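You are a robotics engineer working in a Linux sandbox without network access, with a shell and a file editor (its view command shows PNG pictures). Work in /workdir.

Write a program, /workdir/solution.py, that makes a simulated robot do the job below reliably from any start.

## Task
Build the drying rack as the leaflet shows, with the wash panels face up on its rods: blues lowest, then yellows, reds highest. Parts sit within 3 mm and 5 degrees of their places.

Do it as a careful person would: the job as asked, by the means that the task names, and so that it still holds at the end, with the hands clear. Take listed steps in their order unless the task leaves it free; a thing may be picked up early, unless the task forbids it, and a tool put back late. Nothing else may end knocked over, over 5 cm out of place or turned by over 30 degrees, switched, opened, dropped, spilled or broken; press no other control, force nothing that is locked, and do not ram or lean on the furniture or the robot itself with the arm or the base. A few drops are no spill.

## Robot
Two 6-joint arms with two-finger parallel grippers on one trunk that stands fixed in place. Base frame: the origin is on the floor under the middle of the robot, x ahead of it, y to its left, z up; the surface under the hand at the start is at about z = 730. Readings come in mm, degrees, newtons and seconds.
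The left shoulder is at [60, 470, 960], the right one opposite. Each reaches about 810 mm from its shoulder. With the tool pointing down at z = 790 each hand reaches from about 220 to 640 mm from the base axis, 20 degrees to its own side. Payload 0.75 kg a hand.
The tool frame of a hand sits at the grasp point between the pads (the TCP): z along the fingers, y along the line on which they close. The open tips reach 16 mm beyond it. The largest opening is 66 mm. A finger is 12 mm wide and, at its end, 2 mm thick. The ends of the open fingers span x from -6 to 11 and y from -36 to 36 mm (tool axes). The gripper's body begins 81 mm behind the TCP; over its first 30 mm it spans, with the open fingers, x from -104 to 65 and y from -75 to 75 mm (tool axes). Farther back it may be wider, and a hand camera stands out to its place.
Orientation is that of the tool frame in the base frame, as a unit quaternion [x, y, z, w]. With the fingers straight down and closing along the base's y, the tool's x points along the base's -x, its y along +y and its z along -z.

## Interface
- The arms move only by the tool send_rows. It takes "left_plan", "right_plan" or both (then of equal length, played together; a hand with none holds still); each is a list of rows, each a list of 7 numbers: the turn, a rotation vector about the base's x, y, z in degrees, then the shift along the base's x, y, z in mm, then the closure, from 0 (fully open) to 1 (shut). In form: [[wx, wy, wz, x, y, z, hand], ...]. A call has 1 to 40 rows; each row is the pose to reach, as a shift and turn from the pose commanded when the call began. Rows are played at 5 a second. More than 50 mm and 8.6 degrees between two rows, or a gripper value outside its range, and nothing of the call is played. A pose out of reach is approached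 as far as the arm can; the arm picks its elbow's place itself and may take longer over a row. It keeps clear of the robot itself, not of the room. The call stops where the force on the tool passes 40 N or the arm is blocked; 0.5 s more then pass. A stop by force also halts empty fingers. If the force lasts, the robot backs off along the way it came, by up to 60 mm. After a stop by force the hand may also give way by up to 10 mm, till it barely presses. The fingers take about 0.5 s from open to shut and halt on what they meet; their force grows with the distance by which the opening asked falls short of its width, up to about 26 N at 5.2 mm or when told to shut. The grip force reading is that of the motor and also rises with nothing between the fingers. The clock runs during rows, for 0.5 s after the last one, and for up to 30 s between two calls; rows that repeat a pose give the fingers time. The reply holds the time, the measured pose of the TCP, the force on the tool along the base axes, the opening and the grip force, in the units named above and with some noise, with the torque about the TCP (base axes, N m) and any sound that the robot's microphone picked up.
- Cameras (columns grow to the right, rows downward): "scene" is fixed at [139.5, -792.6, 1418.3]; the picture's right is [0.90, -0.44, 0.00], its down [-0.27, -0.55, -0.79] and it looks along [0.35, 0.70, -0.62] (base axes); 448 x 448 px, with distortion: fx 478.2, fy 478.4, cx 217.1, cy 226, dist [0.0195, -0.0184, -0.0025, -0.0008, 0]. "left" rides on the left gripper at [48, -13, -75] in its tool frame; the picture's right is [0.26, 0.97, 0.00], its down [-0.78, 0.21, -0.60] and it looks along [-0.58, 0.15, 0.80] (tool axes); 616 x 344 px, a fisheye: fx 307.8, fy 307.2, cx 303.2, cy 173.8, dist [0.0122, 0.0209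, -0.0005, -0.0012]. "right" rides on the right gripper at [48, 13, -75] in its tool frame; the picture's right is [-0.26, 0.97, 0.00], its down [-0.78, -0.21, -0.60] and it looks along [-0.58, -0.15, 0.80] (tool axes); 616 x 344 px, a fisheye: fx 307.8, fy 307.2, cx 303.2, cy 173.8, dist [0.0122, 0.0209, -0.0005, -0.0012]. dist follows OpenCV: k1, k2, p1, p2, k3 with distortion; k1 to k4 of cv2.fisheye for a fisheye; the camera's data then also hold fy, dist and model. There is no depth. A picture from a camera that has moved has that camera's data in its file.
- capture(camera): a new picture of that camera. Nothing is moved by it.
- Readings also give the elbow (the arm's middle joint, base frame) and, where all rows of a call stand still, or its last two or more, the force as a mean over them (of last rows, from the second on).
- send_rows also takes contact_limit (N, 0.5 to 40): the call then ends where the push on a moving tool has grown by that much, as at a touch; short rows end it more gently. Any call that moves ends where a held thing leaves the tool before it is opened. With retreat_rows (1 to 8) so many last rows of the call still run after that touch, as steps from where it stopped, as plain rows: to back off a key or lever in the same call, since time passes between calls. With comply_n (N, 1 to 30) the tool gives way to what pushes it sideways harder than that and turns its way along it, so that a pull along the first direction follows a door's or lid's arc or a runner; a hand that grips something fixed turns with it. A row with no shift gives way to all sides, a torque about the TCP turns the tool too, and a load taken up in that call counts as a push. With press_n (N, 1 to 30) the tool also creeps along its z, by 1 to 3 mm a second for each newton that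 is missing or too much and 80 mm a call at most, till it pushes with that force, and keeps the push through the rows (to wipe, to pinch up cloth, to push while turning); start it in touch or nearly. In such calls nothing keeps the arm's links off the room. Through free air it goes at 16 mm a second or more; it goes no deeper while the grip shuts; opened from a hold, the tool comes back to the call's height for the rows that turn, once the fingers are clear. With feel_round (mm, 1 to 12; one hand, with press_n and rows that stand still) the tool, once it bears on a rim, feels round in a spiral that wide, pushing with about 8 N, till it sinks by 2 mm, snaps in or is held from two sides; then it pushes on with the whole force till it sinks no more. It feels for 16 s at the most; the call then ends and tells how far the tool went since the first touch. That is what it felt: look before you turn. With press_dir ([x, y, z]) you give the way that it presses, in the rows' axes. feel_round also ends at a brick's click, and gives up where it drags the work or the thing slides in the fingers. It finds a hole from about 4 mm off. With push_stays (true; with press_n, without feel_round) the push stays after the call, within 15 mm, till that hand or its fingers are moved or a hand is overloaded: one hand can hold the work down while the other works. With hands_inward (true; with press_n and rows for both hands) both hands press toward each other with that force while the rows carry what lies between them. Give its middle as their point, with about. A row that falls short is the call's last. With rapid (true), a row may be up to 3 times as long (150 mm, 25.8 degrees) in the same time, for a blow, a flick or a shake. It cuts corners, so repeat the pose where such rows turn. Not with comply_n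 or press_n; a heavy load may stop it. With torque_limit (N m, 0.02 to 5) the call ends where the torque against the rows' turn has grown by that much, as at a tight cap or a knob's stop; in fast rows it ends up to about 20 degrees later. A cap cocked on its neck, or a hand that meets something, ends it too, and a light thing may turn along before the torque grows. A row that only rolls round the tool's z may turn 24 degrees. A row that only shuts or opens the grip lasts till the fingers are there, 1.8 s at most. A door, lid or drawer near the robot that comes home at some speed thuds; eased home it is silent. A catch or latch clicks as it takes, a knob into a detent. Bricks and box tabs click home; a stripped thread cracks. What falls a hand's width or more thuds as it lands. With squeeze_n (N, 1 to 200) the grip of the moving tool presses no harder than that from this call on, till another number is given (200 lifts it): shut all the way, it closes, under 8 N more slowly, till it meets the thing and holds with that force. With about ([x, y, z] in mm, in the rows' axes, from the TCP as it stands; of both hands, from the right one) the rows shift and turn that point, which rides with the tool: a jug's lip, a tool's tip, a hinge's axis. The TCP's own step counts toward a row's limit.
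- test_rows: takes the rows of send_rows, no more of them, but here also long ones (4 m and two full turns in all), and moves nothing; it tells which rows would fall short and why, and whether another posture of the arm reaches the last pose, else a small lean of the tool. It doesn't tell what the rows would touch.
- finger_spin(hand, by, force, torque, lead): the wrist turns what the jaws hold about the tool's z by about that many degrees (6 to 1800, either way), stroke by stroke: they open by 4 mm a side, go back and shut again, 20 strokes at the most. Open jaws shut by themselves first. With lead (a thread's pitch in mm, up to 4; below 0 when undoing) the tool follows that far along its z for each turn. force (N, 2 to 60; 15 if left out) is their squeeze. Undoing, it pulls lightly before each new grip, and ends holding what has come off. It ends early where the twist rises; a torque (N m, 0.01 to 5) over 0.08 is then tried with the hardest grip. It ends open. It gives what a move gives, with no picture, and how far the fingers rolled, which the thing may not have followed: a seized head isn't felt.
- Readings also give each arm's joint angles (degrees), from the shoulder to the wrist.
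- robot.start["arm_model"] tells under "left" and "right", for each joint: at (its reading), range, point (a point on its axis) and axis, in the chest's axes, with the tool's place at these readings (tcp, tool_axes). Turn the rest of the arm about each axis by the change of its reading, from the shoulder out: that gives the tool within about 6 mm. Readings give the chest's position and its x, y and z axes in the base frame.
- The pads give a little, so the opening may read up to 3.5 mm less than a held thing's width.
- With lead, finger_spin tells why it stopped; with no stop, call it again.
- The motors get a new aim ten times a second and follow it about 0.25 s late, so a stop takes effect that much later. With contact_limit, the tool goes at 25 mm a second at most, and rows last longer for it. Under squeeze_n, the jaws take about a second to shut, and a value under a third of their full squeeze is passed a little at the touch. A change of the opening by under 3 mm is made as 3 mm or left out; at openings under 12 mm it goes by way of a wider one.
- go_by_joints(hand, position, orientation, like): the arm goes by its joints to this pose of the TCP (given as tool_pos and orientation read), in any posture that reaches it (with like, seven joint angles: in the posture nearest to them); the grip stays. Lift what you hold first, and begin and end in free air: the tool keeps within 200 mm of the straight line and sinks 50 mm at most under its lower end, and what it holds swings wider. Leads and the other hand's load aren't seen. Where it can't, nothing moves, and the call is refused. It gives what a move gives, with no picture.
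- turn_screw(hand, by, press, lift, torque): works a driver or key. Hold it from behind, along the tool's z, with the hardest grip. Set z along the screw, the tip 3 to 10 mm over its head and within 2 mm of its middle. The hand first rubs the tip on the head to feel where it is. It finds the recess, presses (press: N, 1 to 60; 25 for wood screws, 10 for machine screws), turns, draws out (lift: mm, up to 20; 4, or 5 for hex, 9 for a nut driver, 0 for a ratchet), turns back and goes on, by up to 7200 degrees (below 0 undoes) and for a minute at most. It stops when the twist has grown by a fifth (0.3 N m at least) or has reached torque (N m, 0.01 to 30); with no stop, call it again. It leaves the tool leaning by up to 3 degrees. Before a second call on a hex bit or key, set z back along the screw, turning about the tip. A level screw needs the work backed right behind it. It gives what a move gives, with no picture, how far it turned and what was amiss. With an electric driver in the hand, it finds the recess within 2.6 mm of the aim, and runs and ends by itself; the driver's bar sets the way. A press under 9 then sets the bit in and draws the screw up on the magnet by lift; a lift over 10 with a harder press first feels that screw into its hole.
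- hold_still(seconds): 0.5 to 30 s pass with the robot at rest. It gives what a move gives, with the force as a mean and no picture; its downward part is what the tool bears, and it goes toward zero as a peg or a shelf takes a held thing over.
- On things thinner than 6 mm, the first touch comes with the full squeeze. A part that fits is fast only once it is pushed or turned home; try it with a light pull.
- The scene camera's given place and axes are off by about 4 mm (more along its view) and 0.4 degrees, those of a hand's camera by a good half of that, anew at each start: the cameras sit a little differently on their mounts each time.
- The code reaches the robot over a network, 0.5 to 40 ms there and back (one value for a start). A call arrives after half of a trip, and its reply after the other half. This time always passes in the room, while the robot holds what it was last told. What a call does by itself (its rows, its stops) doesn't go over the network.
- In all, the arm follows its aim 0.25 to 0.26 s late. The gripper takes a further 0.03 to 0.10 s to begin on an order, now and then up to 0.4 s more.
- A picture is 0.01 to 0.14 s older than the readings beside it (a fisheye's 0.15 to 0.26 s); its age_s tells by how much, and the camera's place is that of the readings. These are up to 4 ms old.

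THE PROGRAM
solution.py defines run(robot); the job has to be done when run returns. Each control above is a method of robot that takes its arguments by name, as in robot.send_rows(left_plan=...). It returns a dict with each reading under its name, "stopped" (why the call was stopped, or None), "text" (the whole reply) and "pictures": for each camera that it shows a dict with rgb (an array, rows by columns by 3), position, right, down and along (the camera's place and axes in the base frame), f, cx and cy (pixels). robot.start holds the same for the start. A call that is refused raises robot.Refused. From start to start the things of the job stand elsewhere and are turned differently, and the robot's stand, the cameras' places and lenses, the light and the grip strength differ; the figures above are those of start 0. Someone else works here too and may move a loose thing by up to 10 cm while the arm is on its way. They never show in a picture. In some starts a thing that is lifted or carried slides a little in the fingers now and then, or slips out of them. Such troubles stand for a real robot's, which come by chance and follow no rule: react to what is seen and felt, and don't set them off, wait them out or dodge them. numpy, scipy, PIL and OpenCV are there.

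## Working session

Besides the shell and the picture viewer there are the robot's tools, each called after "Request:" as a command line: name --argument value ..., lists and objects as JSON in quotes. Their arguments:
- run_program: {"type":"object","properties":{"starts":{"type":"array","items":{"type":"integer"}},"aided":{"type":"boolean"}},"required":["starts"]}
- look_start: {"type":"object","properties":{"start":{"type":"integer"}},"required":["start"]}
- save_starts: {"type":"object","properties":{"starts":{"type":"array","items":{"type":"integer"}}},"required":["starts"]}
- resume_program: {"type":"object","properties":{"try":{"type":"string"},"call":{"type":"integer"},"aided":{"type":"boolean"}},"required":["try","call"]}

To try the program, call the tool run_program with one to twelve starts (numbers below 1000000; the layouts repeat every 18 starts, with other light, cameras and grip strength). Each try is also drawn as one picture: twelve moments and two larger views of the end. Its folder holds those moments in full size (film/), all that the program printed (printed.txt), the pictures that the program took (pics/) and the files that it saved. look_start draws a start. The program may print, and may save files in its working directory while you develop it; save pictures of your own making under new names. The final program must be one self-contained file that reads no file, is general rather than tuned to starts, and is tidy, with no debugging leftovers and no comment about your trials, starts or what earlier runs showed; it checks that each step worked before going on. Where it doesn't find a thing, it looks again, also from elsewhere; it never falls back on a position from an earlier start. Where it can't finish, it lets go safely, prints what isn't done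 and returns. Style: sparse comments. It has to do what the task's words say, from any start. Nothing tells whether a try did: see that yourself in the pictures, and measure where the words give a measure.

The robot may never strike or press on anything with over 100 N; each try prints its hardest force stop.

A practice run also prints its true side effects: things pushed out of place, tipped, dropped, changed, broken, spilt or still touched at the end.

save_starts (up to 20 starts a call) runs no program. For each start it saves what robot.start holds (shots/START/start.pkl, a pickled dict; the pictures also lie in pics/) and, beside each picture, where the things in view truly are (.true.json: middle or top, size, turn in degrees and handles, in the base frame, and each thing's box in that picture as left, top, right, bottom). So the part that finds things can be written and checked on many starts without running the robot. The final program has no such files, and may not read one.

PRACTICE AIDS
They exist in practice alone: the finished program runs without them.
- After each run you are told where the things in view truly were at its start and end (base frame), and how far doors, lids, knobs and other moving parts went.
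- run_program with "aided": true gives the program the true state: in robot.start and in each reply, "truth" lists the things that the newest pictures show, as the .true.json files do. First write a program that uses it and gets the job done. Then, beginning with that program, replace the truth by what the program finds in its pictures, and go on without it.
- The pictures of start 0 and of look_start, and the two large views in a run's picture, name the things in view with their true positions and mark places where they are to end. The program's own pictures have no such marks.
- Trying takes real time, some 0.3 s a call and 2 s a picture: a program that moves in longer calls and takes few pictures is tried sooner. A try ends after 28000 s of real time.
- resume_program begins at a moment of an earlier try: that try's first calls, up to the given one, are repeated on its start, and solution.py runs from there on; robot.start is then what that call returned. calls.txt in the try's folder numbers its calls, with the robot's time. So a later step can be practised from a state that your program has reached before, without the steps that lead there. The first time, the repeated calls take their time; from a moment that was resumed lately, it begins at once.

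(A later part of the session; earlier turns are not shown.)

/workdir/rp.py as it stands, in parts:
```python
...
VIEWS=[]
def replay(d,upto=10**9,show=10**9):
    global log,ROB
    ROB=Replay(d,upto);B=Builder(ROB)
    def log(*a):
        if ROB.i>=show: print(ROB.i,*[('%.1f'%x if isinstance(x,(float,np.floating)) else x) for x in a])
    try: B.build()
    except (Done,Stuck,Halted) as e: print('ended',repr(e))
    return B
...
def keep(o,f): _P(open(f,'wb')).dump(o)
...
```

```bash
cd /workdir && cat s/g_plan.py s/h_table.py
```

```text
# ---------------------------------------------------------------- planning

class Terrain:
    """The height of all that stands on the table, grown by a row of margins."""
    CELL = 2.0
    # Margin beside and above things, and the cost of breaking it. The last is the one for travel.
    MARGINS = np.array([(0, 0, np.inf), (3, 0, 12), (5, 2.5, 3), (10, 5, 1), (20, 18, 0.2)])

    def __init__(self, things):
        height = np.full(((AREA[1] - AREA[0]) / self.CELL).astype(int), TABLE_Z, np.float32)
        boxes = [corners for thing in things for corners in apply(thing.T, thing.shape.corners)]
        for corners in sorted(boxes, key=lambda corners: corners[:, 2].max()):
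            cells = np.round(((corners[:, :2] - AREA[0]) / self.CELL - 0.5) * 16).astype(np.int32)
            cv2.fillConvexPoly(height, cv2.convexHull(cells[:, ::-1].copy()), corners[:, 2].max(), shift=4)
        discs = [cv2.getStructuringElement(cv2.MORPH_ELLIPSE, (2 * int(r / self.CELL) + 1,) * 2) for r in self.MARGINS[:, 0]]
        self.maps = np.dstack([cv2.dilate(height, disc) + np.float32(lift) for disc, lift in zip(discs, self.MARGINS[:, 1])])
        self.maps[..., -1] = np.maximum(self.maps[..., -1], MAT_Z + SIDE_HEIGHT + PEG_HEIGHT + 6)

    def under(self, points):
        cells = np.clip((points[..., :2] - AREA[0]) / self.CELL, 0, np.array(self.maps.shape[:2]) - 1).astype(np.intp)
        return self.maps[cells[..., 0], cells[..., 1]]

    def room(self, T, points):
        """How far the points clear each margin, for each pose."""
        found = [np.zeros((0, len(self.MARGINS)))]
        for start in range(0, len(T), 200):
            at = apply(T[start:start + 200], points)
            found.append((at[..., 2:] - self.under(at)).min(1))
        return np.vstack(found)

    def rested(self, T, shape):
        """The pose in which a part would come to lie, dropped there."""
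        points = apply(T, shape.skin)
        centre = apply(T, shape.middle)[0]
        arms = np.c_[np.ones(len(points)), (points - centre)[:, :2]]
        lift, *slope = linprog([1, 0, 0], -arms, points[:, 2] - self.under(points)[:, 0],
                               bounds=[(None, None), (-0.7, 0.7), (-0.7, 0.7)]).x
        turn = rot(np.degrees(np.arctan([slope[1], -slope[0], 0]))) if shape is not ROD else \
            rot(np.cross(T[:3, 0], Z) * np.degrees(np.arctan(slope @ T[:2, 0])))
        return pose(centre + Z * lift, turn) @ pose(-centre) @ T

    def cost(self, T, points):
        return np.where(self.room(T, points) < 0, self.MARGINS[:, 2], 0).max(1)


class Grasp:
    """A pose of the tool in a part's frame, with the finger tips `bite` past the point of contact."""

    def __init__(self, R, contact, bite, width, opening, cost, seats=True):
        self.pose = pose(contact, R) @ pose(Z * bite - TIP)
        self.width, self.opening, self.cost, self.seats = width, opening, cost, seats
        self.leeway = min(1, (opening - width) / 9)


@functools.cache
def grasps(shape):
    """Across the thickness, with an offset and a tilt; a side also flat, or by its middle tooth to stand it up."""
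    # Width, height of the contact, offsets, and openings and bites with their costs.
    width, z, offsets, openings, bites = {
        SIDE: (16, 27, (0, 14, 45), {38: 0, 26: 1.5}, {9: 0}),
        CAP: (16, 11, (0, 20, 40), {38: 0, 26: 1.5}, {7: 0}),
        ROD: (10, 0, (0, 25, 50), {28: 0}, {6.5: 0, 3: 3}),
        PANEL: (52, 1.5, (0, 14, 49), {WIDE: 0, 60: 2}, {6.5: 0, 1.0: 5})}[shape]
    found = [Grasp(rot(Y * tilt) @ DOWN, (x, 0, z), bite, width, opening, (x / 25) ** 2 + openings[opening] + bites[bite])
             for x, tilt, opening, bite in itertools.product({*offsets, *np.negative(offsets)}, (0, 12, -12, 22, -22, -32, -42),
                                                             openings, bites)]
    if shape is PANEL:
        found += [Grasp(rot(Z * 180) @ DOWN, (0, 0, z), bite, width, WIDE, 1 + bites[bite]) for bite in bites]
    if shape is SIDE:
        found += [Grasp(rot(X * roll) @ rot(Z * 90) @ DOWN, (0, 0, 31.5), 4, 45, 50, 7, seats=False)
                  for roll in (0, 25, -25, 38, -38, 45, -45, 52, -52)]
        found += [Grasp(rot(X * roll) @ rot(Y * tilt) @ DOWN, (x, 0, 18), 3, SIDE_HEIGHT, 50, 2 + abs(x) / 20, seats=False)
                  for roll, tilt, x in grid((90, -90), (0, 20, -20, -33, -45), (0, 17, -17))]
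    return [grasp for grasp in found if not inside(apply(inv(grasp.pose), shape.skin), HAND, 6).any()]


def inside(points, boxes, margin):
    return ((points[:, None] > boxes[:, 0] - margin) & (points[:, None] < boxes[:, 1] + margin)).all(2).any(1)


@functools.cache
def symmetries(shape):
    yaws, rolls = (0,) if shape is PANEL else (0, 180), (0, 12, -12, 24, -24) if shape is ROD else (0,)
    return np.array([pose(R=rot(Z * yaw) @ rot(X * roll)) for yaw in yaws for roll in rolls])


def awkwardness(arm, T, opening, terrain):
    """The cost of these tool poses, and of coming straight down to them."""
    cost = np.maximum(arm.strain(T), arm.strain(raised(T, 30)))
    fine = cost < 20
    cost[fine] += terrain.cost(T[fine], hand_points(opening))
    return np.where(fine, cost, np.inf)


class Plan:
    """The cheapest ways to bring a part to its goal: at once, or by way of berths and the other hand.

    With no goal, any berth will do.
    """

    def __init__(self, arms, shape, goal, berths, terrain):
        self.shape, self.terrain = shape, terrain
        self.holds = list(itertools.product(arms, grasps(shape)))
        self.places, penalties = map(np.array, zip(*([] if goal is None else [(goal, 0)]) + berths))
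        self.is_goal = (np.arange(len(penalties)) == 0) & (goal is not None)
        self.own = np.array([grasp.cost + 4 for _, grasp in self.holds])
        costs = self.costs(self.places, terrain).min(1)
        costs[np.ix_(self.is_goal, [not grasp.seats for _, grasp in self.holds])] = np.inf
        self.remaining = np.where(self.is_goal | (goal is None), penalties, np.inf)
        for _ in range(4):
            ways = costs + self.remaining[:, None]
            self.onward, self.direct = ways.min(0), self.is_goal[ways.argmin(0)]
            self.remaining = np.minimum(self.remaining, (costs + self.own + self.onward).min(1) + penalties)

    def costs(self, poses, terrain):
        """By pose, symmetry and hold."""
        alike = poses[:, None] @ symmetries(self.shape)
        return np.stack([awkwardness(arm, alike @ grasp.pose, grasp.opening, terrain) for arm, grasp in self.holds], -1)

    def pick(self, part, terrain, avoid):
        """The cost of the whole way for this part, and the move to begin with."""
        total = self.costs(part.T[None], terrain)[0] + self.own + self.onward + [avoid.count(hold) * 4 for hold in self.holds]
        s, h = np.unravel_index(total.argmin(), total.shape)
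        return total[s, h], Move(part, *self.holds[h], symmetries(self.shape)[s], self.direct[h])

    def put(self, move):
        """The remaining cost for the part in the hand, where it goes next, and whether that is the goal."""
        alike = self.places[:, None] @ symmetries(self.shape)
        total = awkwardness(move.arm, alike @ inv(move.part.local), move.grasp.opening, self.terrain) + self.remaining[:, None]
        total[self.is_goal] += 0 if move.grasp.seats else np.inf
        p, s = np.unravel_index(total.argmin(), total.shape)
        return total[p, s], alike[p, s], self.is_goal[p]


class Move:
    """One part's way from a grip to a release."""

    def __init__(self, part, arm, grasp, symmetry, direct):
        self.part, self.arm, self.grasp, self.symmetry, self.direct = part, arm, grasp, symmetry, direct
        self.slot = self.origin = None

# ---------------------------------------------------------------- what is where

PARTS = {PANEL: 6, SIDE: 6, CAP: 2, ROD: 6}
HUES = {'ultramarine': 238, 'phthalo': 196, 'gamboge': 43, 'lemon': 58, 'scarlet': 4, 'rose': 340}
# How a part may rest: its turn, and the height that it rests at.
RESTS = {PANEL: [(UPRIGHT, MAT_Z + STANDS[PANEL][1]), (UPRIGHT, MAT_Z), (UPRIGHT, TABLE_Z)],
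         ROD: [(UPRIGHT, MAT_Z + STANDS[ROD][1]), (UPRIGHT, MAT_Z), (UPRIGHT, TABLE_Z)],
         SIDE: [(UPRIGHT, MAT_Z), (UPRIGHT, TABLE_Z), (LYING, TABLE_Z), (LYING, MAT_Z)],
         CAP: [(UPRIGHT, MAT_Z), (UPRIGHT, TABLE_Z)]}


class Table:
    """The things on the table, as the hand cameras have shown them."""

    def __init__(self, arms):
        self.arms, self.things, self.fixtures, self.stands = arms, [], [Thing(BODY, pose())], []
        self.mat = self.base = None
        self.pictures = 0

    def picture(self, arm):
        self.pictures += 1
        return View(arm, arm.robot.capture(camera=arm.name)['pictures'][arm.name], self.pictures)

    def parts(self, shape):
        return [thing for thing in self.things if thing.shape is shape]

    def area(self):
        """The mat and the table around it, whose near edge is close to the mat's."""
        corners = apply(self.mat.T, MAT.corners[0])[:, :2]
        return np.array([corners.min(0) - [45, 220], corners.max(0) + [190, 220]])

    def terrain(self, without=None):
        return Terrain([thing for thing in self.things + self.fixtures
                        if thing is not without and thing.holder not in self.arms])

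    def calibrate(self, views):
        """Finds the base and the mat, and with them the errors of both arms."""
        for _, T in proposals(BASE, UPRIGHT, MAT_Z, views, 3):
            for arm in self.arms:
                arm.error, arm.offset = np.zeros(15), np.zeros(15)
            base = Thing(BASE, T, (30, 30, 0.05, 0.05, 0.05, 10))
            adjust(self.arms + [base], views, [base], [], (45, 35, 25, 18, 12, 8))
            mat = Thing(MAT, proposals(MAT, UPRIGHT, TABLE_Z, views, 1)[0][1], (30, 30, 0.01, 0.001, 0.001, 5))
            adjust(self.arms + [base, mat], views, [base, mat], [base], (20, 15, 12, 8, 8, 5, 4, 3, 3, 2, 2))
            shares = [support(thing, views, [base])[0].mean() for thing in (base, mat)]
            log('calibrate', 100 * np.array(shares))  # dev
            if min(shares) > 0.55:
                self.mat, self.base, self.things = mat, base, [mat, base]
                return True
        return False

    def find_leaflet(self, views):
        """It leans behind the mat, on the plane where the print of all views comes to match."""
        def ink(foot, half):
            ys = np.arange(-half, half, 3.0)
            lines = overlay(views, foot @ pose(R=rot(Y * (LEAFLET_LEAN - 90))), np.arange(0, 150, 3.0), ys, self.things)[0]
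            amount = np.convolve((np.abs(lines) ** 2).mean(0), np.ones(LEAFLET_WIDTH // 3), 'same')
            return amount.max(), foot @ pose(Y * ys[amount.argmax()])

        foot = ink(self.mat.T @ pose(X * (MAT.high[0] + 60)), 700)[1]
        for shift, turn in ((15, 0), (0, 4), (5, 0), (0, 1.5)):
            tries = [ink(foot @ pose(X * k * shift, rot(Z * k * turn)), 270) for k in range(-3, 4)]
            foot = max(tries, key=lambda entry: entry[0])[1]
        self.fixtures.append(Thing(LEAFLET, foot))

    def align(self, view):
        """Lays a new view onto the known things, and follows the base, which slides easily."""
        self.base.doubt, self.base.offset = (2, 2, 0.05, 0.02, 0.02, 1), np.zeros(6)
        adjust([view, self.base], [view], [thing for thing in self.things if thing.holder not in self.arms],
               self.things, (7, 5, 4, 3, 2, 2))
        view.arm.slack = view.slack

    def rack(self):
        return [self.base] + [thing for thing in self.things if thing.holder is self.base and thing.shape is not ROD]

    def align_to_rack(self, views, without):
        for view in views:
            view.offset = np.zeros(6)
        adjust(views, views, [thing for thing in self.rack() if thing is not without], self.things, (3, 2, 2))

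    def find_base(self, views):
        before = self.base.local
        for T in [before] + [T for _, T in proposals(BASE, UPRIGHT, MAT_Z, views, 4, self.area())]:
            self.base.local, self.base.doubt, self.base.offset = T, (10, 10, 0.05, 0.02, 0.02, 5), np.zeros(6)
            adjust([self.base], views, self.rack(), self.things, (16, 11, 8, 5, 4, 3, 2, 2))
            if borne_out(self.rack(), views, self.things):
                return True
        self.base.local = before
        return False

    def on_rack(self, part):
        return inside(apply(inv(self.base.T) @ part.T, part.shape.skin), BASE.body + [[0, 0, 0], [0, 0, 300]], 3).any()

    def pinned(self, part):
        """Whether something lies on the part."""
        swept = np.vstack([apply(raised(part.T, dz), part.shape.skin) for dz in range(2, 20, 2)])
        return any(other.middle[2] > part.middle[2] + 2 and inside(apply(inv(other.T), swept), other.shape.body, -0.3).any()
                   for other in self.things[2:])

    def rests(self, shape, area):
        """How a part may lie there after a fall: on any face, on anything broad enough."""
        heights = self.terrain().under(grid(*(span(*ends, 3) for ends in area.T)))[:, 0]
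        floors, counts = np.unique(np.round(heights[heights < MAT_Z + 150] / 3) * 3, return_counts=True)
        turns = (UPRIGHT, LYING) if shape is SIDE else (UPRIGHT,)
        return RESTS[shape] + [(R, floor) for floor in floors[(counts > 50) & (floors > MAT_Z + 3)] for R in turns]

    def refine(self, views):
        for thing in self.things:
            thing.offset = np.zeros(6)
        adjust(self.arms + self.things + views, views, self.things, self.things, (4, 3, 2, 2))

    def name_panels(self, views):
        panels = [panel for panel in self.parts(PANEL) if panel.colour is None]
        names = [name for name in HUES if name not in [panel.colour for panel in self.parts(PANEL)]]
        hues = np.array([paint_hue(panel, views, self.things) for panel in panels])
        misfit = wrapped(hues[:, None] - np.array([HUES[name] for name in names])) ** 2
        for i, j in zip(*linear_sum_assignment(misfit)):
            panels[i].colour = names[j]
            log('panel', names[j], hues[i], panels[i].middle)  # dev

    def note_stands(self):
        for shape, (stand, height) in STANDS.items():
            for part in self.parts(shape):
                if abs(part.T[2, 3] - ROD_RADIUS * (shape is ROD) - MAT_Z - height) < 2:
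                    self.fixtures.append(Thing(stand, part.T))
                    self.stands.append((shape, part.T))

    def overlaps(self, thing):
        points = apply(thing.T, thing.shape.skin)
        if points[:, 2].min() < TABLE_Z - 4 or inside(apply(inv(self.mat.T), points), MAT.body, -4).any():
            return True
        return any(inside(apply(inv(other.T), points), other.shape.body, -1).mean() > 0.06
                   or norm(other.middle - thing.middle) < 8 for other in self.things[1:])

    def find(self, shape, views, area, rests, leaning):
        """Adds the missing parts of a shape that the views show; returns the likely places of others."""
        wanted, found, terrain = PARTS[shape] - len(self.parts(shape)), [], self.terrain() if leaning else None
        for R, floor in rests if wanted else []:
            for score, T in proposals(shape, R, floor, views, wanted + 2, area, 2.0, self.things[1:]):
                thing = Thing(shape, T)
                thing.since = views[0].number
                if not self.overlaps(thing):
                    shares = self.fit_found(thing, views, terrain)
                    found.append((shares.mean() + score * (1.5 if shape is ROD else 0.3), thing, shares, score))
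        doubtful = []
        for _, thing, shares, score in sorted(found, key=lambda entry: -entry[0]):
            if len(self.parts(shape)) < PARTS[shape] and not self.overlaps(thing):
                log('  found', shape.name, 100 * shares, 100 * score, thing.middle, rotvec(thing.T[:3, :3]), certain(shape, shares, score))  # dev
                if certain(shape, shares, score):
                    self.things.append(thing)
                else:
                    doubtful.append(thing.middle)
        return doubtful if len(self.parts(shape)) < PARTS[shape] else []

    def fit_found(self, thing, views, terrain):
        """Fits a part level, and with a terrain also leaning."""
        starts = [thing.T, thing.T @ pose(R=rot(Z * 180))] if thing.shape is PANEL else [thing.T]
        shares = fit(thing, sorted(starts, key=lambda T: -T[0, 0]), LEVEL, views, self.things)
        if terrain and 0.25 < shares.mean() < 0.72:
            level = thing.local
            starts = [terrain.rested(level, thing.shape)] + tilts(level, thing.shape)
            tilted = fit(thing, starts, FREE, views, self.things, (11, 8, 6, 4, 3, 2, 2))
            if tilted.mean() > shares.mean() + 0.1:
                return tilted
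            thing.local, thing.doubt = level, LEVEL
        return shares

    def find_all(self, views, area):
        """The plain cases first, so that they no longer hide the hard ones."""
        for shape in PARTS:
            self.find(shape, views, area, RESTS[shape][:1], False)
        return [place for shape in PARTS for place in self.find(shape, views, area, RESTS[shape], True)[:2]]

    def berths(self, shape, terrain, on_base, R=UPRIGHT):
        """Free places to put a part down between two grips, turned by R, each with a penalty."""
        yaws = range(-60, 61, 15) if shape is PANEL else range(0, 180, 15) if R is UPRIGHT else range(0, 360, 30)
        spots = grid(span(-140, 140, 10), span(-400, 400, 12), yaws)
        spots = spots[np.argsort(np.abs(spots[:, 1] + self.mat.T[1, 3]) + np.random.default_rng(0).uniform(0, 330, len(spots)))]
        corners = shape.boxes.reshape(-1, 3) @ R.T
        low, high = corners.min(0), corners.max(0)
        sole = grid(span(low[0], high[0], 8), span(low[1], high[1], 8), [0]) @ R
        poses = np.tile(np.eye(4), (len(spots), 1, 1))
        poses[:, :3, :3], poses[:, :2, 3] = rot(spots[:, 2:] * Z) @ R, spots[:, :2]
        poses = raised(self.mat.T @ poses, MAT_HEIGHT + (ROD_RADIUS if shape is ROD else -low[2]))
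        found = []
        for T in np.array_split(poses, 20):
            ground = terrain.under(apply(T, sole))
            floor = ground[..., 0].max(1)
            tight, snug = (ground[..., 2:4].max(1) > floor[:, None] + Terrain.MARGINS[2:4, 1] + 1).T
            free = (np.abs(floor - MAT_Z) < 1) | (np.abs(floor - MAT_Z - BASE_HEIGHT) < 1) & (shape is SIDE and on_base)
            free &= (ground[..., 0].min(1) > floor - 1) & ~tight
            found += zip(raised(T, (floor - MAT_Z)[:, None])[free], 3 * (shape in STANDS) + 3 * snug[free])
        vacant = [T for kind, T in self.stands if kind is shape and terrain.under(apply(T, sole))[:, 0].max() < T[2, 3] + 2]
        return found[:300] + found[300::40] + [(T, 0) for T in vacant]

    def perches(self, height, terrain):
        """Free places on the rack's rods where a panel can wait for the other hand, each with a penalty."""
        found = []
        for x, y, yaw in grid((0, -12), span(-48, 48, 12), span(-40, 40, 10)):
            local = pose((x, y, height), rot(Z * yaw))
            T = self.base.T @ local
            if (np.abs(apply(local, PANEL.skin)[:, 1]).max() < STACK_Y - 14
                    and terrain.under(apply(T, PANEL.skin))[:, 2].max() < T[2, 3] + 4.5):
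                found.append((T, abs(x) / 12 + abs(yaw) / 20))
        return found


def borne_out(things, views, others):
    """Whether the views show these things where they are thought to be; None if they show too little of them."""
    hits, counts = np.sum([(shares * counts, counts) for shares, counts in (support(t, views, others) for t in things)], 0)
    if counts.sum() < 25:
        return None
    return bool((hits > 0.38 * counts)[counts > 12].all() and hits.sum() > 0.5 * counts.sum())


def certain(shape, shares, score):
    """Whether edges and colours leave no doubt that a thing is there."""
    return shares.min() > 0.53 and shares.mean() > (0.6 if shape is PANEL else 0.66) and score > (0.72 if shape is ROD else 0.25)
```

```bash
cd /workdir && cat s/i_build.py
```

```text
# ---------------------------------------------------------------- the job

# Tool poses of the left hand for the first look: x, y, z, yaw, tilt, lean. The right hand mirrors them.
SURVEY = np.array([(340, 140, 970, 0, 0, 0), (420, 120, 930, 0, -18, 0), (430, 150, 930, -60, -5, 0),
                   (400, 70, 910, -10, 20, 15), (330, 170, 920, -90, -15, 0), (300, 60, 920, 20, -20, -15),
                   (320, 280, 920, 0, -22, 0), (480, 260, 920, -10, -20, 0), (400, 280, 920, 65, -5, 0),
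                   (460, 440, 920, 0, -18, 0), (310, 460, 930, 10, -10, 10), (480, 430, 920, -75, 10, 0)])
PARK = np.array([300, 330, 970, 0, 0, 0])
# The height from which a part is let into its slot, and the axes along which the slot doesn't guide it.
ENTRY = {SIDE: PEG_HEIGHT + 2.5, CAP: PEG_HEIGHT + 2.5, ROD: NOTCH_DEPTH + 2, PANEL: 3.5}
LOOSE = {SIDE: np.zeros(3), CAP: np.zeros(3), ROD: Y, PANEL: X + Y}
DITHER = np.array([0 * X, 0 * X, -X, X, Y, -Y])


def mirrored(arm, row):
    x, y, z, *turn = row * [1, arm.side, 1, arm.side, 1, arm.side]
    return hand_pose((x, y, z), *turn)


class Slot:
    """A place on the rack, in the base's frame."""

    def __init__(self, shape, x, y, z, yaw=0, colour=None, below=None):
        self.shape, self.local, self.colour, self.below = shape, pose((x, y, z), rot(Z * yaw)), colour, below

    def __str__(self):
        x, y, z = self.local[:3, 3]
        where = ('far' if x > 0 else 'near') if self.shape is ROD else 'left' if y > 0 else 'right'
        return f'the {where} {self.colour + " " if self.colour else ""}{self.shape.name}, {z:.0f} mm up'

    def takes(self, part):
        return part.shape is self.shape and part.colour == self.colour

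    def miss(self, local):
        """How far a pose in the base's frame is from this place."""
        if self.shape is ROD:
            axis = local[:3, 0] * np.sign(local[1, 0])
            return np.r_[local[:3, 3] - self.local[:3, 3], angle(Y, axis) * unit(np.cross(Y, axis))]
        return min((gap(T, self.local) for T in local @ symmetries(self.shape)), key=lambda d: norm(d[3:]))

    def fits(self, local, leeway):
        miss = self.miss(local)
        return (norm(miss[:3] * LOOSE[self.shape]) < leeway and norm(miss[:2]) < 4 and abs(miss[2]) < 2.2
                and norm(miss[3:5]) < 2 and abs(miss[5]) < leeway + 1)


def leaflet_steps():
    steps, stacks = [], [None, None]
    for level, colours in enumerate((('ultramarine', 'phthalo'), ('gamboge', 'lemon'), ('scarlet', 'rose'), None)):
        floor = BASE_HEIGHT + level * SIDE_HEIGHT
        stacks = [Slot(SIDE if colours else CAP, 0, y, floor, below=below) for y, below in zip((STACK_Y, -STACK_Y), stacks)]
        steps.append(stacks)
        if colours:
            axis = floor + SIDE_HEIGHT - NOTCH_DEPTH + ROD_RADIUS
            steps.append([Slot(ROD, x, 0, axis, 90) for x in (NOTCH_X, -NOTCH_X)])
            steps.append([Slot(PANEL, 0, y, axis + ROD_RADIUS, colour=c) for y, c in zip((PANEL_Y, -PANEL_Y), colours)])
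    return steps


class Stuck(Exception):
    """The job can't go on."""


class Builder:
    def __init__(self, robot):
        self.arms = [Arm(robot, 'left', 1), Arm(robot, 'right', -1)]
        self.table, self.steps = Table(self.arms), leaflet_steps()
        self.slots = [slot for step in self.steps for slot in step]
        self.move, self.lost = None, []

    # ------------------------------------------------------------ moving

    def outline(self, arm):
        hand = hand_points(round(arm.opening))
        return np.vstack([hand, apply(arm.load.local, arm.load.shape.skin)]) if arm.load else hand

    def above(self, arm, T, margin, points=None):
        """The lowest pose from T upward that keeps this margin."""
        room = self.table.terrain().room(T[None], self.outline(arm) if points is None else points)[0, margin]
        return arm.within_reach(raised(T, max(0, -room)))

    def travel(self, arm, T):
        """Up, across as low as is safe, and down; the other arm makes way first."""
        for other in self.arms:
            if other is not arm and norm(gap(other.meant, mirrored(other, PARK))) > 20:
                self.cross(other, mirrored(other, PARK))
        self.cross(arm, T)

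    def cross(self, arm, T):
        start, terrain, points = arm.meant, self.table.terrain(), self.outline(arm)
        for extra in range(0, 200, 10):
            height = max(start[2, 3], T[2, 3]) + extra
            a, b = (arm.within_reach(raised(P, height - P[2, 3])) for P in (start, T))
            path = arm.arc(arm.joints(a), arm.joints(b), 10)
            if terrain.room(np.array([arm.pose_at(q) for q in path]), points)[:, -1].min() >= 0 or height > 990:
                break
        up = arm.line(start, a, 25) + [arm.joints(a)] if height > start[2, 3] + 3 else []
        down = [path[-1]] + arm.line(b, T, 22) if height > T[2, 3] + 3 else []
        arm.play(up + arm.arc(arm.joints(a), path[-1], 30) + down + [arm.joints(T)] * 2)
        arm.learn()

    # ------------------------------------------------------------ looking

    def survey(self, rows):
        views = []
        for arm in self.arms:
            for row in rows:
                self.travel(arm, self.above(arm, mirrored(arm, row), -1))
                views.append(self.table.picture(arm))
        return views

    def look_at(self, point, earlier):
        """A picture of this point, from another direction than the earlier views."""
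        terrain, found = self.table.terrain(), []
        seen_from = np.array([view.camera()[:3, 3] - point for view in earlier] or [-Z])
        for arm in [arm for arm in self.arms if arm.load] or self.arms:
            lens = LENS * [1, arm.side, 1]
            poses = np.array([hand_pose(point, yaw, tilt) @ pose(unit(lens) * far - lens)
                              for yaw, tilt, far in grid(range(-120, 121, 30), (-28, -14, 0, 14), (190, 240, 290))])
            cost = arm.strain(poses) + np.where(terrain.room(poses, self.outline(arm))[:, -1] < 0, np.inf, 0)
            eyes = apply(poses, lens)[:, 0] - point
            cost += norm(eyes, axis=1) / 25 + angle(eyes, Z) / 15 + np.maximum(0, 40 - angle(eyes[:, None], seen_from).min(1)) / 3
            cost += norm(poses[:, :3, 3] - arm.T[:3, 3], axis=1) / 200
            found.append((cost.min(), arm, poses[cost.argmin()]))
        cost, arm, T = min(found, key=lambda entry: entry[0])
        if not np.isfinite(cost):
            return []
        self.travel(arm, T)
        return [self.look(arm)]

    def look(self, arm):
        view = self.table.picture(arm)
        self.table.align(view)
        log('  look', view.number, arm.name, view.slack, self.table.base.offset[[0, 1, 5]], *['%s%d/%d' % (t.shape.name[0], 100 * s @ c / c.sum(), c.sum()) for t in self.table.things for s, c in [support(t, [view], self.table.things)] if c.sum() > 20])  # dev
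        VIEWS.append((view, [(t, t.local, t.holder) for t in self.table.things]))  # dev
        return view

    def take_stock(self):
        table = self.table
        for attempt in range(3):
            views = self.survey(SURVEY + np.array([12, -12, 8, 8, 0, 0]) * attempt)
            if table.calibrate(views):
                break
        else:
            raise Stuck('the base was not found')
        doubtful = table.find_all(views, table.area())
        table.refine(views)
        table.find_leaflet(views)
        for arm in self.arms:
            arm.blur = 1.2
        for _ in range(2):
            for point in doubtful:
                views += self.look_at(point, views[-2:])
            doubtful = table.find_all(views, table.area())
        table.name_panels(views)
        table.note_stands()

    def search(self, shape, point):
        """Looks for a missing part at this point, then around it, then everywhere; says whether it turned up."""
        table, views, places = self.table, [], [point, point, point]
        log('search', shape.name, point)  # dev
        for turn, radius in enumerate((150, 230, 230, 1000)):
            area = np.clip(point[:2] + [[-radius], [radius]], *table.area())
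            for place in places if turn < 3 else []:
                views += self.look_at(place, views)
            views += self.survey(SURVEY) if turn == 3 else []
            if turn == 1:
                for part in self.near(point, loose_only=True):
                    if self.seen(part, views) is False:
                        self.lose(part)
            count = len(table.things)
            places = table.find(shape, views, area, table.rests(shape, area), True)[:2] if views else []
            SEARCHES.append((len(REC), shape, area, list(views), [(t.shape, t.T) for t in table.things[:count]]))  # dev
            for part in table.things[count:]:
                table.name_panels(views)
                self.inspect(part, [other for other in {*self.near(point), *self.near(part.middle)} if other is not part])
            if len(table.things) > count:
                return True
            places += [point * [1, 1, 0] + Z * MAT_Z + rot(Z * (a + 45 * turn)) @ X * 90 for a in (0, 120, 240)]
        return False

    def near(self, point, loose_only=False):
        """The parts around a point that a falling thing may have hit."""
        exposed = [] if loose_only else self.exposed()
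        return [part for part in self.table.things[2:] if (part in exposed or not self.slot_of(part))
                and norm((apply(part.T, part.shape.skin) - point)[:, :2], axis=1).min() < 80]

    def lose(self, part):
        self.table.things.remove(part)
        self.lost.append((part.shape, part.middle))

    def seen(self, part, views):
        """Refits a part if the views bear it out; None if they show too little of it."""
        start, things = part.local, self.table.things
        doubt = IN_NOTCH if part.shape is ROD and part.holder else RESTING
        if fit(part, [start], doubt, views, things).min() < 0.65:
            shifts = grid([0], (0, -2, 2, -4, 4), [0]) if doubt is IN_NOTCH else grid((0, -2, 2), (0, -2, 2), [0])
            fit(part, [shifted(start, d * doubt[:3]) for d in shifts], doubt, views, things)
        verdict = borne_out([part], views, things)
        if verdict and doubt is IN_NOTCH and support(part, views, things)[1][1] < 12:
            verdict = None
        log('  seen', part.shape.name, verdict, 100 * support(part, views, things)[0], support(part, views, things)[1], gap(part.local, start))  # dev
        if not verdict:
            part.local = start
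        return verdict

    def check_base(self, views):
        """Finds the base again if it has been moved; says whether it was in its place."""
        table, fresh = self.table, []
        if borne_out(table.rack(), views, table.things) is not False:
            return True
        log('base amiss')  # dev
        for turn in range(6):
            fresh += self.look_at(table.base.middle + rot(Z * 72 * turn) @ X * 70 * (turn > 0), fresh)
            if turn and table.find_base(fresh):
                return False
        raise Stuck('the base was lost')

    def inspect(self, part, neighbours=()):
        """Checks where a part is and that its neighbours have stayed, from more sides while there is doubt."""
        table, views, doubtful = self.table, [], [part, *neighbours]
        for turn in range(3):
            first, earlier = doubtful[0], list(views)
            for point in apply(first.T, [-100 * X, 100 * X]) if first.shape is ROD else [first.middle]:
                views += self.look_at(point, earlier)
            if not self.check_base(views):
                views = self.look_at(first.middle, [])
            if part.holder:
                table.align_to_rack(views, first)
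            verdicts = {other: self.seen(other, views) for other in doubtful}
            doubtful = [other for other, verdict in verdicts.items() if verdict is False or other.holder and not self.slot_of(other)
                        or verdict is None and (other is part or other.shape is ROD and part.shape is PANEL)]
            if not doubtful:
                return
        for other in doubtful:
            if verdicts[other] is False:
                self.lose(other)

    def measure_load(self, arm, view):
        """Refits the held part, which may have slid or swung between the pads."""
        part, pads, things = arm.load, pose(TIP - Z * 5), self.table.things
        if part.shape is ROD:
            return
        start, down = part.local, -arm.T[2, :3] * [1, 0, 1]
        shares = fit(part, [start], HELD, [view], things, (4, 3, 2))
        if shares[support(part, [view], things)[1] > 12].min(initial=1) < 0.72:
            starts = [pads @ pose(down * drop, rot(Y * pitch)) @ inv(pads) @ start
                      for drop, pitch in grid((0, 3, 6, 9, -3), (0, -5, 5, -11, 11))]
            shares = fit(part, [part.local] + starts, HELD, [view], things, (7, 5, 4, 3, 2))
            if borne_out([part], [view], things) is not True:
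                part.local = start
        log('  in hand', 100 * shares, support(part, [view], self.table.things)[1], gap(part.local, start))  # dev

    # ------------------------------------------------------------ handling

    def pick(self, move):
        arm, part, grasp = move.arm, move.part, move.grasp
        part.local = part.local @ move.symmetry
        self.travel(arm, self.above(arm, raised(part.T @ grasp.pose @ pose(Z * -25), 40), -1))
        before, view = part.T, self.look(arm)
        if not self.seen(part, [view]):
            self.inspect(part)
            if part not in self.table.things or norm(gap(part.T, before)) > 6:
                return False
        T = part.T @ grasp.pose
        arm.asked = grasp.opening
        top = apply(part.T, part.shape.body.reshape(-1, 3))[:, 2].max()
        hover = raised(T, max(self.above(arm, T, 3, hand_points(grasp.opening))[2, 3] - T[2, 3], top + 3 - apply(T, TIP)[0, 2]))
        self.travel(arm, raised(hover, 15))
        if self.reach_down(arm, hover, T, grasp.leeway):
            arm.grip(0, 5)
            log('  gripped', arm.opening, gap(T, arm.T))  # dev
        if not -4.5 < arm.opening - grasp.width < 2:
            self.release(arm, grasp.opening)
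            return False
        # The pads centre the part and square it to the hand.
        contact = pose(apply(grasp.pose, TIP)[0])
        nominal = inv(grasp.pose) @ contact
        shift = gap(inv(arm.T) @ part.T @ contact, nominal) * [1, 0, 1, 0, 1, 0]
        move.origin = arm.T, part.T
        part.holder, part.local, arm.load = arm, nudged(nominal, shift) @ inv(contact), part
        arm.slide(arm.within_reach(raised(arm.T, 30)), 8)
        return True

    def reach_down(self, arm, hover, T, tolerance):
        """Lowers the open fingers to T; says whether they got there."""
        lead = np.zeros(3)
        for attempt in range(4):
            arm.settle(shifted(hover, lead * [1, 1, 0]), 1.3 * tolerance)
            arm.slide(shifted(T, lead), 6)
            miss = gap(T, arm.T)[:3]
            log('  down', gap(T, arm.T))  # dev
            if norm(miss) < tolerance * (2.7 + 0.3 * attempt):
                return True
            lead = np.clip(lead + 0.7 * miss, -4, 4)
            arm.slide(hover, 8)
        return False

    def release(self, arm, opening):
        part, arm.load = arm.load, None
        if part:
            part.set(part.T)
            part.since = self.table.pictures + 1
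        arm.grip(opening, 4)
        arm.slide(arm.within_reach(raised(arm.meant, 28)), 8)
        self.cross(arm, self.above(arm, arm.meant, -1, hand_points(WIDE)))
        arm.asked = WIDE

    def destination(self, move):
        """The poses of the tool and of the held part at its next place, and whether that is its slot."""
        for berths in (False, True) if move.slot else (True,):
            cost, T, final = self.plan([move.part], move.slot, berths).put(move)
            if cost < (25 if move.direct else 9):
                break
        log('  to', final, cost, T[:3, 3])  # dev
        return (T @ inv(move.part.local), T, final) if np.isfinite(cost) else (*move.origin, False)

    def lower(self, arm, tool, entry, tolerance):
        """Sets the held part down with the tool at this pose."""
        self.travel(arm, raised(tool, entry + 15))
        arm.settle(raised(tool, entry), tolerance)
        if arm.load.shape is not PANEL:
            arm.press(3)

    def put(self, move):
        """Brings the held part to its slot, or to a berth: on the way, or if it won't go in."""
        arm, part, shape = move.arm, move.part, move.part.shape
        loose, lead = LOOSE[shape], np.zeros(3)
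        self.measure_load(arm, self.look(arm))
        for attempt in range(len(DITHER) + 1):
            move.slot = move.slot if attempt < len(DITHER) else None
            self.travel(arm, self.above(arm, self.destination(move)[0] @ pose(SIGHT * -100), -1))
            view = self.look(arm)
            self.measure_load(arm, view)
            self.check_base([view])
            tool, T, final = self.destination(move)
            if not final:
                self.lower(arm, tool, min(ENTRY[shape], 6), 1.5)
                break
            self.lower(arm, shifted(tool, lead + DITHER[attempt] * (1 - loose)), ENTRY[shape], 0.75)
            miss = gap(part.T, T)
            log('  put', miss)  # dev
            if (miss[2] < 3 or shape is PANEL) and norm(miss[:3] * loose) < 1.2 + 0.15 * attempt:
                T = shifted(T, miss[:3] * loose)
                break
            lead -= 0.5 * miss[:3] * loose
            arm.slide(raised(tool, ENTRY[shape] + 15), 6)
        self.release(arm, move.grasp.opening)
        neighbours = self.exposed() if final else []
        part.set(T, self.table.base if final else None)
        part.leeway, part.tries = min(1.9 + 0.25 * part.tries, 2.7), part.tries + final
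        self.inspect(part, [other for other in neighbours if other is not part])
        log('  placed', move.slot.miss(inv(self.table.base.T) @ part.T) if final else part.middle)  # dev

    def recover(self, arm, move):
        """After a stop: puts down what is still held, or finds what has fallen and checks what it may have hit."""
        part, table = arm.load, self.table
        if part and arm.opening > move.grasp.width - 5:
            arm.slide(arm.within_reach(raised(arm.T, 30)), 8)
        else:
            self.release(arm, max(arm.opening, 30))
        if move and move.arm.load:
            self.put(move)
        elif part:
            floor = np.median(table.terrain(part).under(apply(part.T, part.shape.skin))[:, 0])
            part.set(raised(part.T, floor + 10 - part.middle[2]))
            self.lose(part)

    # ------------------------------------------------------------ deciding

    def slot_of(self, part):
        local = inv(self.table.base.T) @ part.T
        return next((slot for slot in self.slots if slot.takes(part) and slot.fits(local, part.leeway)), None)

    def filled(self):
        """The parts that sit in their slots, by slot."""
        slots = {self.slot_of(part): part for part in self.table.things[2:] if part.holder not in self.arms}
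        return {slot: slots[slot] for slot in self.slots if slot in slots}

    def exposed(self):
        return list(self.filled().values())[-4:]

    def goal(self, slot):
        below = self.filled().get(slot.below)
        return below.T @ pose(Z * SIDE_HEIGHT) if below else self.table.base.T @ slot.local

    def plan(self, parts, slot, with_berths):
        table, shape, berths = self.table, parts[0].shape, []
        terrain = table.terrain(parts[0] if slot and len(parts) == 1 else None)
        if with_berths:
            for R in (UPRIGHT, LYING) if shape is SIDE else (UPRIGHT,):
                berths += table.berths(shape, terrain, bool(slot), R)[::1 if R is UPRIGHT else 2]
            if slot and shape is PANEL:
                berths += table.perches(slot.local[2, 3], terrain)
            berths += [(self.goal(other), 0) for step in self.steps if slot in step and shape is ROD
                       for other in step if other is not slot and other not in self.filled()]
        if not berths and not slot:
            raise Stuck('no free place on the mat')
        return Plan(self.arms, shape, self.goal(slot) if slot else None, berths, terrain)

    def next_move(self, step):
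        """The slot to work on and the parts that may go there; a stray part on the rack goes first."""
        table, filled = self.table, self.filled()
        for slot, part in filled.items():
            part.set(table.base.T @ nudged(slot.local, slot.miss(inv(table.base.T) @ part.T) * [1, 1, 0, 0, 0, 1]), table.base)
            part.leeway = 2.7
        due = self.slots[:self.slots.index(step[-1]) + 1]
        strays = [part for part in table.things[2:] if table.on_rack(part) and self.slot_of(part) not in due]
        waiting = [slot for slot in step if slot not in filled]
        if strays:
            part = max(strays, key=lambda part: part.middle[2])
            free = [slot for slot in waiting if slot.takes(part) and not any(
                inside(apply(inv(self.goal(slot)) @ other.T, other.shape.skin), slot.shape.body, 2).any()
                for other in strays if other is not part)]
            return min(free, key=lambda slot: norm(self.goal(slot)[:3, 3] - part.middle), default=None), [part]
        slot = waiting[0]
        taken = [filled.get(other) for other in self.slots[:self.slots.index(slot)]]
        return slot, [part for part in table.things[2:] if slot.takes(part) and part not in taken]

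    def choose(self, slot, parts, avoid):
        """The easiest move, if any, that brings one of these parts toward the slot, or with no slot out of the way."""
        parts = [part for part in parts if not self.table.pinned(part)]
        if not parts:
            return None
        for berths in (False, True) if slot else (True,):
            plan = self.plan(parts, slot, berths)
            cost, move = min((plan.pick(part, self.table.terrain(part), avoid) for part in parts), key=lambda entry: entry[0])
            if cost < 16:
                break
        move.slot = slot
        log('plan', str(slot), cost, move.direct, move.arm.name, 'from', move.part.middle, 'grasp', gap(move.grasp.pose, pose(R=DOWN)), move.grasp.opening)  # dev
        return move if np.isfinite(cost) else None

    def make_room(self, parts, avoid):
        """A move that clears away something that hems these parts in."""
        movable = [other for other in self.table.things[2:] if not self.slot_of(other)] + self.exposed()[-1:]
        points = np.vstack([apply(part.T, part.shape.skin) for part in parts])
        distances = {other: norm(apply(other.T, other.shape.skin)[:, None] - points, axis=2).min()
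                     for other in movable if other not in parts}
        for other in sorted(distances, key=distances.get)[:3]:
            if distances[other] < 60 and (move := self.choose(None, [other], avoid)):
                return move
        raise Stuck(f'a {parts[0].shape.name} is out of reach')

    def advance(self, step, avoid):
        """Finds what is missing, or else makes one move."""
        if self.lost:
            shape, point = self.lost.pop(0)
            if len(self.table.parts(shape)) < PARTS[shape]:
                self.search(shape, point)
            return
        slot, parts = self.next_move(step)
        if not parts:
            if not self.search(slot.shape, self.table.base.middle):
                raise Stuck(f'a {slot.shape.name} was not found')
            return
        move = self.move = self.choose(slot, parts, avoid) or self.make_room(parts, avoid)
        avoid.append((move.arm, move.grasp))
        if self.pick(move):
            self.put(move)
            if norm(move.part.T[:3, 3] - move.origin[1][:3, 3]) > 8:
                avoid.clear()

    def build(self):
        self.take_stock()
        rounds, avoid, stopped = {}, [], None
        while step := next((step for step in self.steps if any(slot not in self.filled() for slot in step)), None):
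            rounds[step[0]] = rounds.get(step[0], 0) + 1
            if rounds[step[0]] > 30:
                raise Stuck('the parts would not sit')
            try:
                if stopped:
                    self.recover(stopped, self.move)
                    stopped = None
                else:
                    self.advance(step, avoid)
            except Halted as halt:
                stopped = halt.arm

    def finish(self):
        """Puts back what is still held, and takes the hands away."""
        for arm in self.arms:
            for attempt in range(3):
                try:
                    if arm.load and arm.opening > 3:
                        self.lower(arm, self.move.origin[0], 6, 2)
                    if arm.load:
                        self.release(arm, self.move.grasp.opening)
                    self.cross(arm, mirrored(arm, PARK))
                    break
                except Halted:
                    continue


def run(robot):
    builder = Builder(robot)
    try:
        builder.build()
    except (Stuck, Halted, robot.Refused) as reason:
        filled = builder.filled() if builder.table.base else {}
        print(f'Stopped: {reason}. Not in place:', '; '.join(str(slot) for slot in builder.slots if slot not in filled))
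    builder.finish()
```

```bash
cd /workdir && cat rp.py off.py mk.py t23.py sm.py ed.py; ls runs/019_start25 | head -20; ls st; du -sh runs
```

```text
# replay a recorded run offline: B=replay('011_start0',upto=call)
exec(open('off.py').read())
class Done(BaseException): pass
class Replay:
    class Refused(Exception): pass
    def __init__(s,d,upto):
        s.d='runs/'+d;s.start,s.rec=pickle.load(open(s.d+'/rec.pkl','rb'));s.i=0;s.upto=min(upto,len(s.rec))
        s.pics=[f for f in sorted(glob.glob(s.d+'/pics/*.png'),key=lambda f:int(os.path.basename(f).split('_')[0])) if not os.path.basename(f).startswith('000')]
    def __getattr__(s,n):
        def f(**k):
            if s.i>=s.upto: raise Done
            if n=='capture':
                while s.i<s.upto-1 and s.rec[s.i][0]!=n: s.i+=1;print('skip call',s.i)
            elif s.rec[s.i][0]=='capture':
                print('extra call',s.i);return [o for m,_,o in s.rec[:s.i] if m!='capture'][-1]
            m,_,o=s.rec[s.i];s.i+=1
            if m=='capture':
                j=sum(r[0]=='capture' for r in s.rec[:s.i])-1
                o=dict(o,pictures={c:dict(p,rgb=cv2.imread(s.pics[j])[:,:,::-1]) for c,p in o['pictures'].items()})
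            return o
        return f
VIEWS=[]
def replay(d,upto=10**9,show=10**9):
    global log,ROB
    ROB=Replay(d,upto);B=Builder(ROB)
    def log(*a):
        if ROB.i>=show: print(ROB.i,*[('%.1f'%x if isinstance(x,(float,np.floating)) else x) for x in a])
    try: B.build()
    except (Done,Stuck,Halted) as e: print('ended',repr(e))
    return B
def state(n):
    view,S=[x for x in VIEWS if x[0].number==n][0];out=[]
    for t,l,h in S:
        c=Thing(t.shape,l);c.holder=h if isinstance(h,Arm) else None
        if isinstance(h,Thing): c.local=[x[1] for x in S if x[0] is h][0]@l
        out.append(c)
    return view,out
def show(ns,cols=3,scale=1,marks=True):
    tile([draw(state(n)[0],state(n)[1] if marks else [],scale) for n in ns],cols)
class _P(pickle.Pickler):
    def persistent_id(s,o): return ('S',o.name) if isinstance(o,Shape) else ('R','') if isinstance(o,Replay) else None
class _U(pickle.Unpickler):
    def persistent_load(s,p): return SH[p[1]] if p[0]=='S' else None
def keep(o,f): _P(open(f,'wb')).dump(o)
def back(f): return _U(open(f,'rb')).load()
# offline harness
import pickle,glob,time,sys,os,collections
import numpy as np
np.set_printoptions(precision=1,suppress=True,linewidth=220)
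QUIET=False;SEARCHES=[];REC=[];VIEWS=[]
def log(*a):
    if not QUIET: print(*[('%.1f'%x if isinstance(x,(float,np.floating)) else x) for x in a])
for f in sorted(glob.glob('s/[a-y]_*.py')): exec(compile(open(f).read(),f,'exec'))
RUNS=[0,19,38,61,80,100,120,140,161]
class Rob: pass
def load(r,run='010'):
    st,LOG=pickle.load(open(f'runs/{run}_start{r}/log.pkl','rb'));rob=Rob();rob.start=st;arms={h:Arm(rob,h,s) for h,s in(('left',1),('right',-1))};views=[];truth={}
    for k,(h,pic,o,tr,cmd) in enumerate(LOG):
        arms[h].note(o);views.append(View(arms[h],pic,k+1))
        for t in tr: truth[(t['name'],tuple(np.round(np.array(t['centre'])/3)))]=t
    return list(arms.values()),views,list(truth.values())
def draw(view,things,scale=2,mask=False):
    im=cv2.resize((255*(view.image[:,:,::-1]/65280.)**.8).astype(np.uint8),None,fx=scale,fy=scale,interpolation=cv2.INTER_CUBIC)
    if mask:
        cs,_=cv2.findContours(view.clear,cv2.RETR_LIST,cv2.CHAIN_APPROX_NONE);cv2.drawContours(im,[((c+.5)*scale).astype(np.int32) for c in cs],-1,(255,0,255),1)
    for t in things:
        if not in_sight(view,t): continue
        e=Edges(view,t,things)
        if not len(e): continue
        d=e.match(2)
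        for u,ok in zip((e.uv+.5)*scale-.5,np.abs(d)<1+e.slop): cv2.circle(im,(int(round(u[0]*16)),int(round(u[1]*16))),16,(0,255,0) if ok else (0,0,255),-1,cv2.LINE_AA,4)
    return im[::-1,::-1]
def tile(ims,cols,out='v/a.png'):
    ims=list(ims)+[ims[0]*0]*(-len(ims)%cols);cv2.imwrite(out,np.vstack([np.hstack(ims[i:i+cols]) for i in range(0,len(ims),cols)]))
SH={s.name:s for s in(MAT,BASE,SIDE,ROD,PANEL,CAP,LEAFLET,STANDS[ROD][0],STANDS[PANEL][0])}
def restore(r):
    arms,views,truth=load(r);E,TH=pickle.load(open(f'v/full{r}.pkl','rb'));tb=Table(arms)
    for a,e in zip(arms,E): a.error=e
    for n,T,c in TH:
        t=Thing(SH[n],T);t.colour=c;(tb.things if len(t.shape.samples) else tb.fixtures).append(t)
    tb.mat,tb.base=tb.things[:2];tb.stands=[(ROD if t.shape.name=='cradles' else PANEL,t.T) for t in tb.fixtures if t.shape.name in ("cradles","bars")]
    return tb,views,truth
# mk.py dev [patch code] | final
import sys,glob,re
src=''.join(open(f).read() for f in sorted(glob.glob('/workdir/s/*.py')))
if sys.argv[1]=='final':
    src=''.join(l for l in src.splitlines(True) if not l.rstrip().endswith('# dev'))
else:
    src+='''

import pickle,collections,traceback,time as _t
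np.set_printoptions(precision=1,suppress=True,linewidth=220)
VIEWS=collections.deque(maxlen=1);SEARCHES=collections.deque(maxlen=0);REC=[];LOGF=None
def log(*a):
    print(len(REC),*[('%.1f'%x if isinstance(x,(float,np.floating)) else x) for x in a],file=LOGF,flush=True)
def _slim(o):
    o=dict(o)
    if 'pictures' in o: o['pictures']={k:{a:b for a,b in p.items() if a!='rgb'} for k,p in o['pictures'].items()}
    return o
class _Rec:
    def __init__(s,r): s.r=r;s.start=r.start;s.Refused=r.Refused
    def __getattr__(s,n):
        def f(**k):
            o=getattr(s.r,n)(**k);REC.append((n,k,_slim(o)))
            if o.get('stopped'): log('STOPPED',o['stopped'])
            if 'sound' in o.get('text','').lower() or 'thud' in o.get('text',''): log('SOUND',[l for l in o['text'].splitlines() if 'sound' in l.lower() or 'thud' in l])
            return o
        return f
_run=run
def run(robot):
    global LOGF
    LOGF=open('log.txt','w');t0=_t.process_time()
    try: _run(_Rec(robot))
    except Exception: log(traceback.format_exc());print(traceback.format_exc()[-300:])
    pickle.dump((_slim(robot.start),REC),open('rec.pkl','wb'));log('cpu',_t.process_time()-t0)
'''+(sys.argv[2] if len(sys.argv)>2 else '')+'\n'
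open('/workdir/solution.py','w').write(src);compile(src,'s','exec');print(len(src.splitlines()),'lines')
# save states from replays: held-part looks, searches, final builder
import sys
exec(open('rp.py').read())
run,upto=sys.argv[1],int(sys.argv[2]);HELDS=[];SEARCH=[]
_ml=Builder.measure_load
def ml(s,arm,view):
    p=arm.load;HELDS.append((ROB.i,p.shape.name,p.local.copy(),view,view.arm.error.copy(),[(t.shape,t.T.copy()) for t in s.table.things if t is not p]));_ml(s,arm,view)
Builder.measure_load=ml
_se=Builder.search
def se(s,shape,point,views=()):
    n=len(VIEWS);before=[(t.shape,t.T.copy()) for t in s.table.things];_se(s,shape,point,views)
    SEARCH.append((ROB.i,shape,point,[v for v,_ in VIEWS[n:]],before))
Builder.search=se
B=replay(run,upto)
keep((B,HELDS,SEARCH),f'st/{run}.pkl');print(run,len(HELDS),len(SEARCH))
# sm.py RUN [starts]: one line per start with every placement
import re,sys,glob
for d in sorted(glob.glob('runs/%s_start*'%sys.argv[1])):
    if sys.argv[2:] and d.split('start')[1] not in sys.argv[2:]: continue
    out=[];puts=0
    for l in open(d+'/log.txt'):
        if ' plan ' in l:
            m=re.search(r'the (\w)\w+ (?:\w+ )?(side|rod|panel|cap)',l);cur=(m.group(1)+m.group(2)[0].upper() if m else 'X')+('<' if ' left from' in l else '>')
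            if ' inf ' in l: out.append('INF')
            puts=0;at=l.split()[0]
        if ' put ' in l: puts+=1
        if ' placed ' in l:
            v=[float(x) for x in re.search(r'\[(.*?)\]',l).group(1).split()]
            out.append(cur+('%.1f,%.1f'%tuple(v[:2]) if len(v)==6 else '*')+('x%d'%puts if puts>1 else ''))
        if 'STOPPED' in l: out.append('DROP@' +l.split()[0] if 'held' in l else 'STOP@'+l.split()[0])
        if ' search ' in l: out.append('search@'+l.split()[0])
        if 'amiss' in l: out.append('amiss@'+l.split()[0])
        if 'Error' in l: out.append(l.strip())
    print(d[9:],*out,open(d+'/printed.txt').read()[:60])
def sub(f,a,b,n=1):
    f=f if '/' in f or '.' in f else __import__('glob').glob(f'/workdir/s/{f}_*.py')[0]
    s=open(f).read();assert a in s,(f,a);open(f,'w').write(s.replace(a,b) if n==0 else s.replace(a,b,n))
def cut(f,a,b,new=''):
    f=f if '/' in f or '.' in f else __import__('glob').glob(f'/workdir/s/{f}_*.py')[0]
    s=open(f).read();i=s.index(a);j=s.index(b,i) if b else len(s);open(f,'w').write(s[:i]+new+s[j:])
calls.txt
film
film.png
log.txt
pics
printed.txt
rec.pkl
solution.py
018_start0.pkl
018_start10.pkl
018_start19.pkl
018_start2.pkl
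1.3G	runs
```

```bash
cd /workdir && python sm.py 019 25 23 21; cat runs/019_start25/printed.txt | tail -20; ls runs/019_start25/film; df -h . | tail -1
```

```text
start21 lS<1.1,-0.2 rS<* rS>0.6,0.7 fR>*x6 fR>-0.1,-0.4x2 nR>-0.0,0.4x4 lP>0.7,0.5 X>* nR>-0.0,-0.0x2 lP>1.8,-1.1 rP>0.5,0.3 lS<0.7,0.2x3 rS<* rS>-0.5,0.0 fR<* fR>-0.1,0.9 DROP@557 search@560 nR<-0.1,-0.5x2 lP>* lP>1.8,0.1 rP>0.8,0.4 lS<0.3,0.7 DROP@690 search@693 rS<* rS>0.3,0.5 DROP@751 search@754 DROP@773 search@776 fR<* fR>-0.1,-0.6x4 nR<* nR>*x6 nR>-0.1,0.5 lP>* lP>1.0,-0.2 rP>0.3,-0.2 lC<-0.2,1.4 search@1081 rC>-0.5,0.2 
start23 lS<0.8,-0.1 rS<* DROP@100 search@103 rS>0.3,0.3 fR>0.2,0.4x6 nR>0.0,0.2 lP>0.7,0.2 rP>0.8,-0.6 lS<0.8,0.7 rS<* rS>-0.1,-0.6x2 fR<-0.1,-0.7 nR<0.4,-1.9 nR>0.1,0.8 lP>* lP>0.0,-1.1 rP>-0.4,0.6 lS<0.7,0.3 DROP@555 search@558 DROP@588 search@591 rS<* rS>-0.3,-0.3x2 fR<-0.1,-0.2 nR<-0.0,-0.9 lP>-0.6,-1.7 rP>-0.4,-0.0 DROP@781 search@784 lC<0.3,0.4 rC>-0.4,-0.3 
start25 lS<0.5,0.3 rS<0.4,0.5 fR<0.2,-1.1 nR<0.1,-1.2 lP>* lP<0.5,0.1 rP>1.5,0.4 lS<0.8,0.5 rS<* rS>0.6,0.5 fR<0.1,0.9 nR<0.0,-0.2 lP>* lP<-0.1,-0.4 rP>0.5,-0.7 lS<0.9,0.6 rS<* rS>0.6,0.3 fR<0.4,-3.4 fR<-0.1,-0.2 nR<0.1,-1.5x3 lP>* lP<0.1,-0.7 rP>0.5,-0.0 lC<1.6,0.8 rC>0.7,0.1 
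00_0s.png
01_53s.png
02_91s.png
03_177s.png
04_292s.png
05_412s.png
06_633s.png
07_827s.png
08_1019s.png
09_1258s.png
10_1470s.png
11_1723s.png
/dev/vda        252G  3.0G   79G   4% /
```

```bash
cd /workdir && export OMP_NUM_THREADS=1 && cat > t31.py <<'E'
import sys
exec(open('rp.py').read())
run=sys.argv[1];t0=time.time()
B=replay(run)
keep((B,VIEWS),f'st/{run}.pkl');print(run,len(VIEWS),time.time()-t0)
E
rm st/018*; (python t31.py 019_start25 > o1.txt 2>&1 &) ; python t31.py 019_start23 > o2.txt 2>&1; sleep 20; tail -3 o1.txt o2.txt; ls -la st
```

```text
total 401772
drwxr-xr-x  2 agent agent      4096 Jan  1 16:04 .
drwxr-xr-x 13 agent agent      4096 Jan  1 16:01 ..
-rw-r--r--  1 agent agent 219806008 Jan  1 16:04 019_start23.pkl
-rw-r--r--  1 agent agent 191592848 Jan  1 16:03 019_start25.pkltail: option used in invalid context -- 3
```

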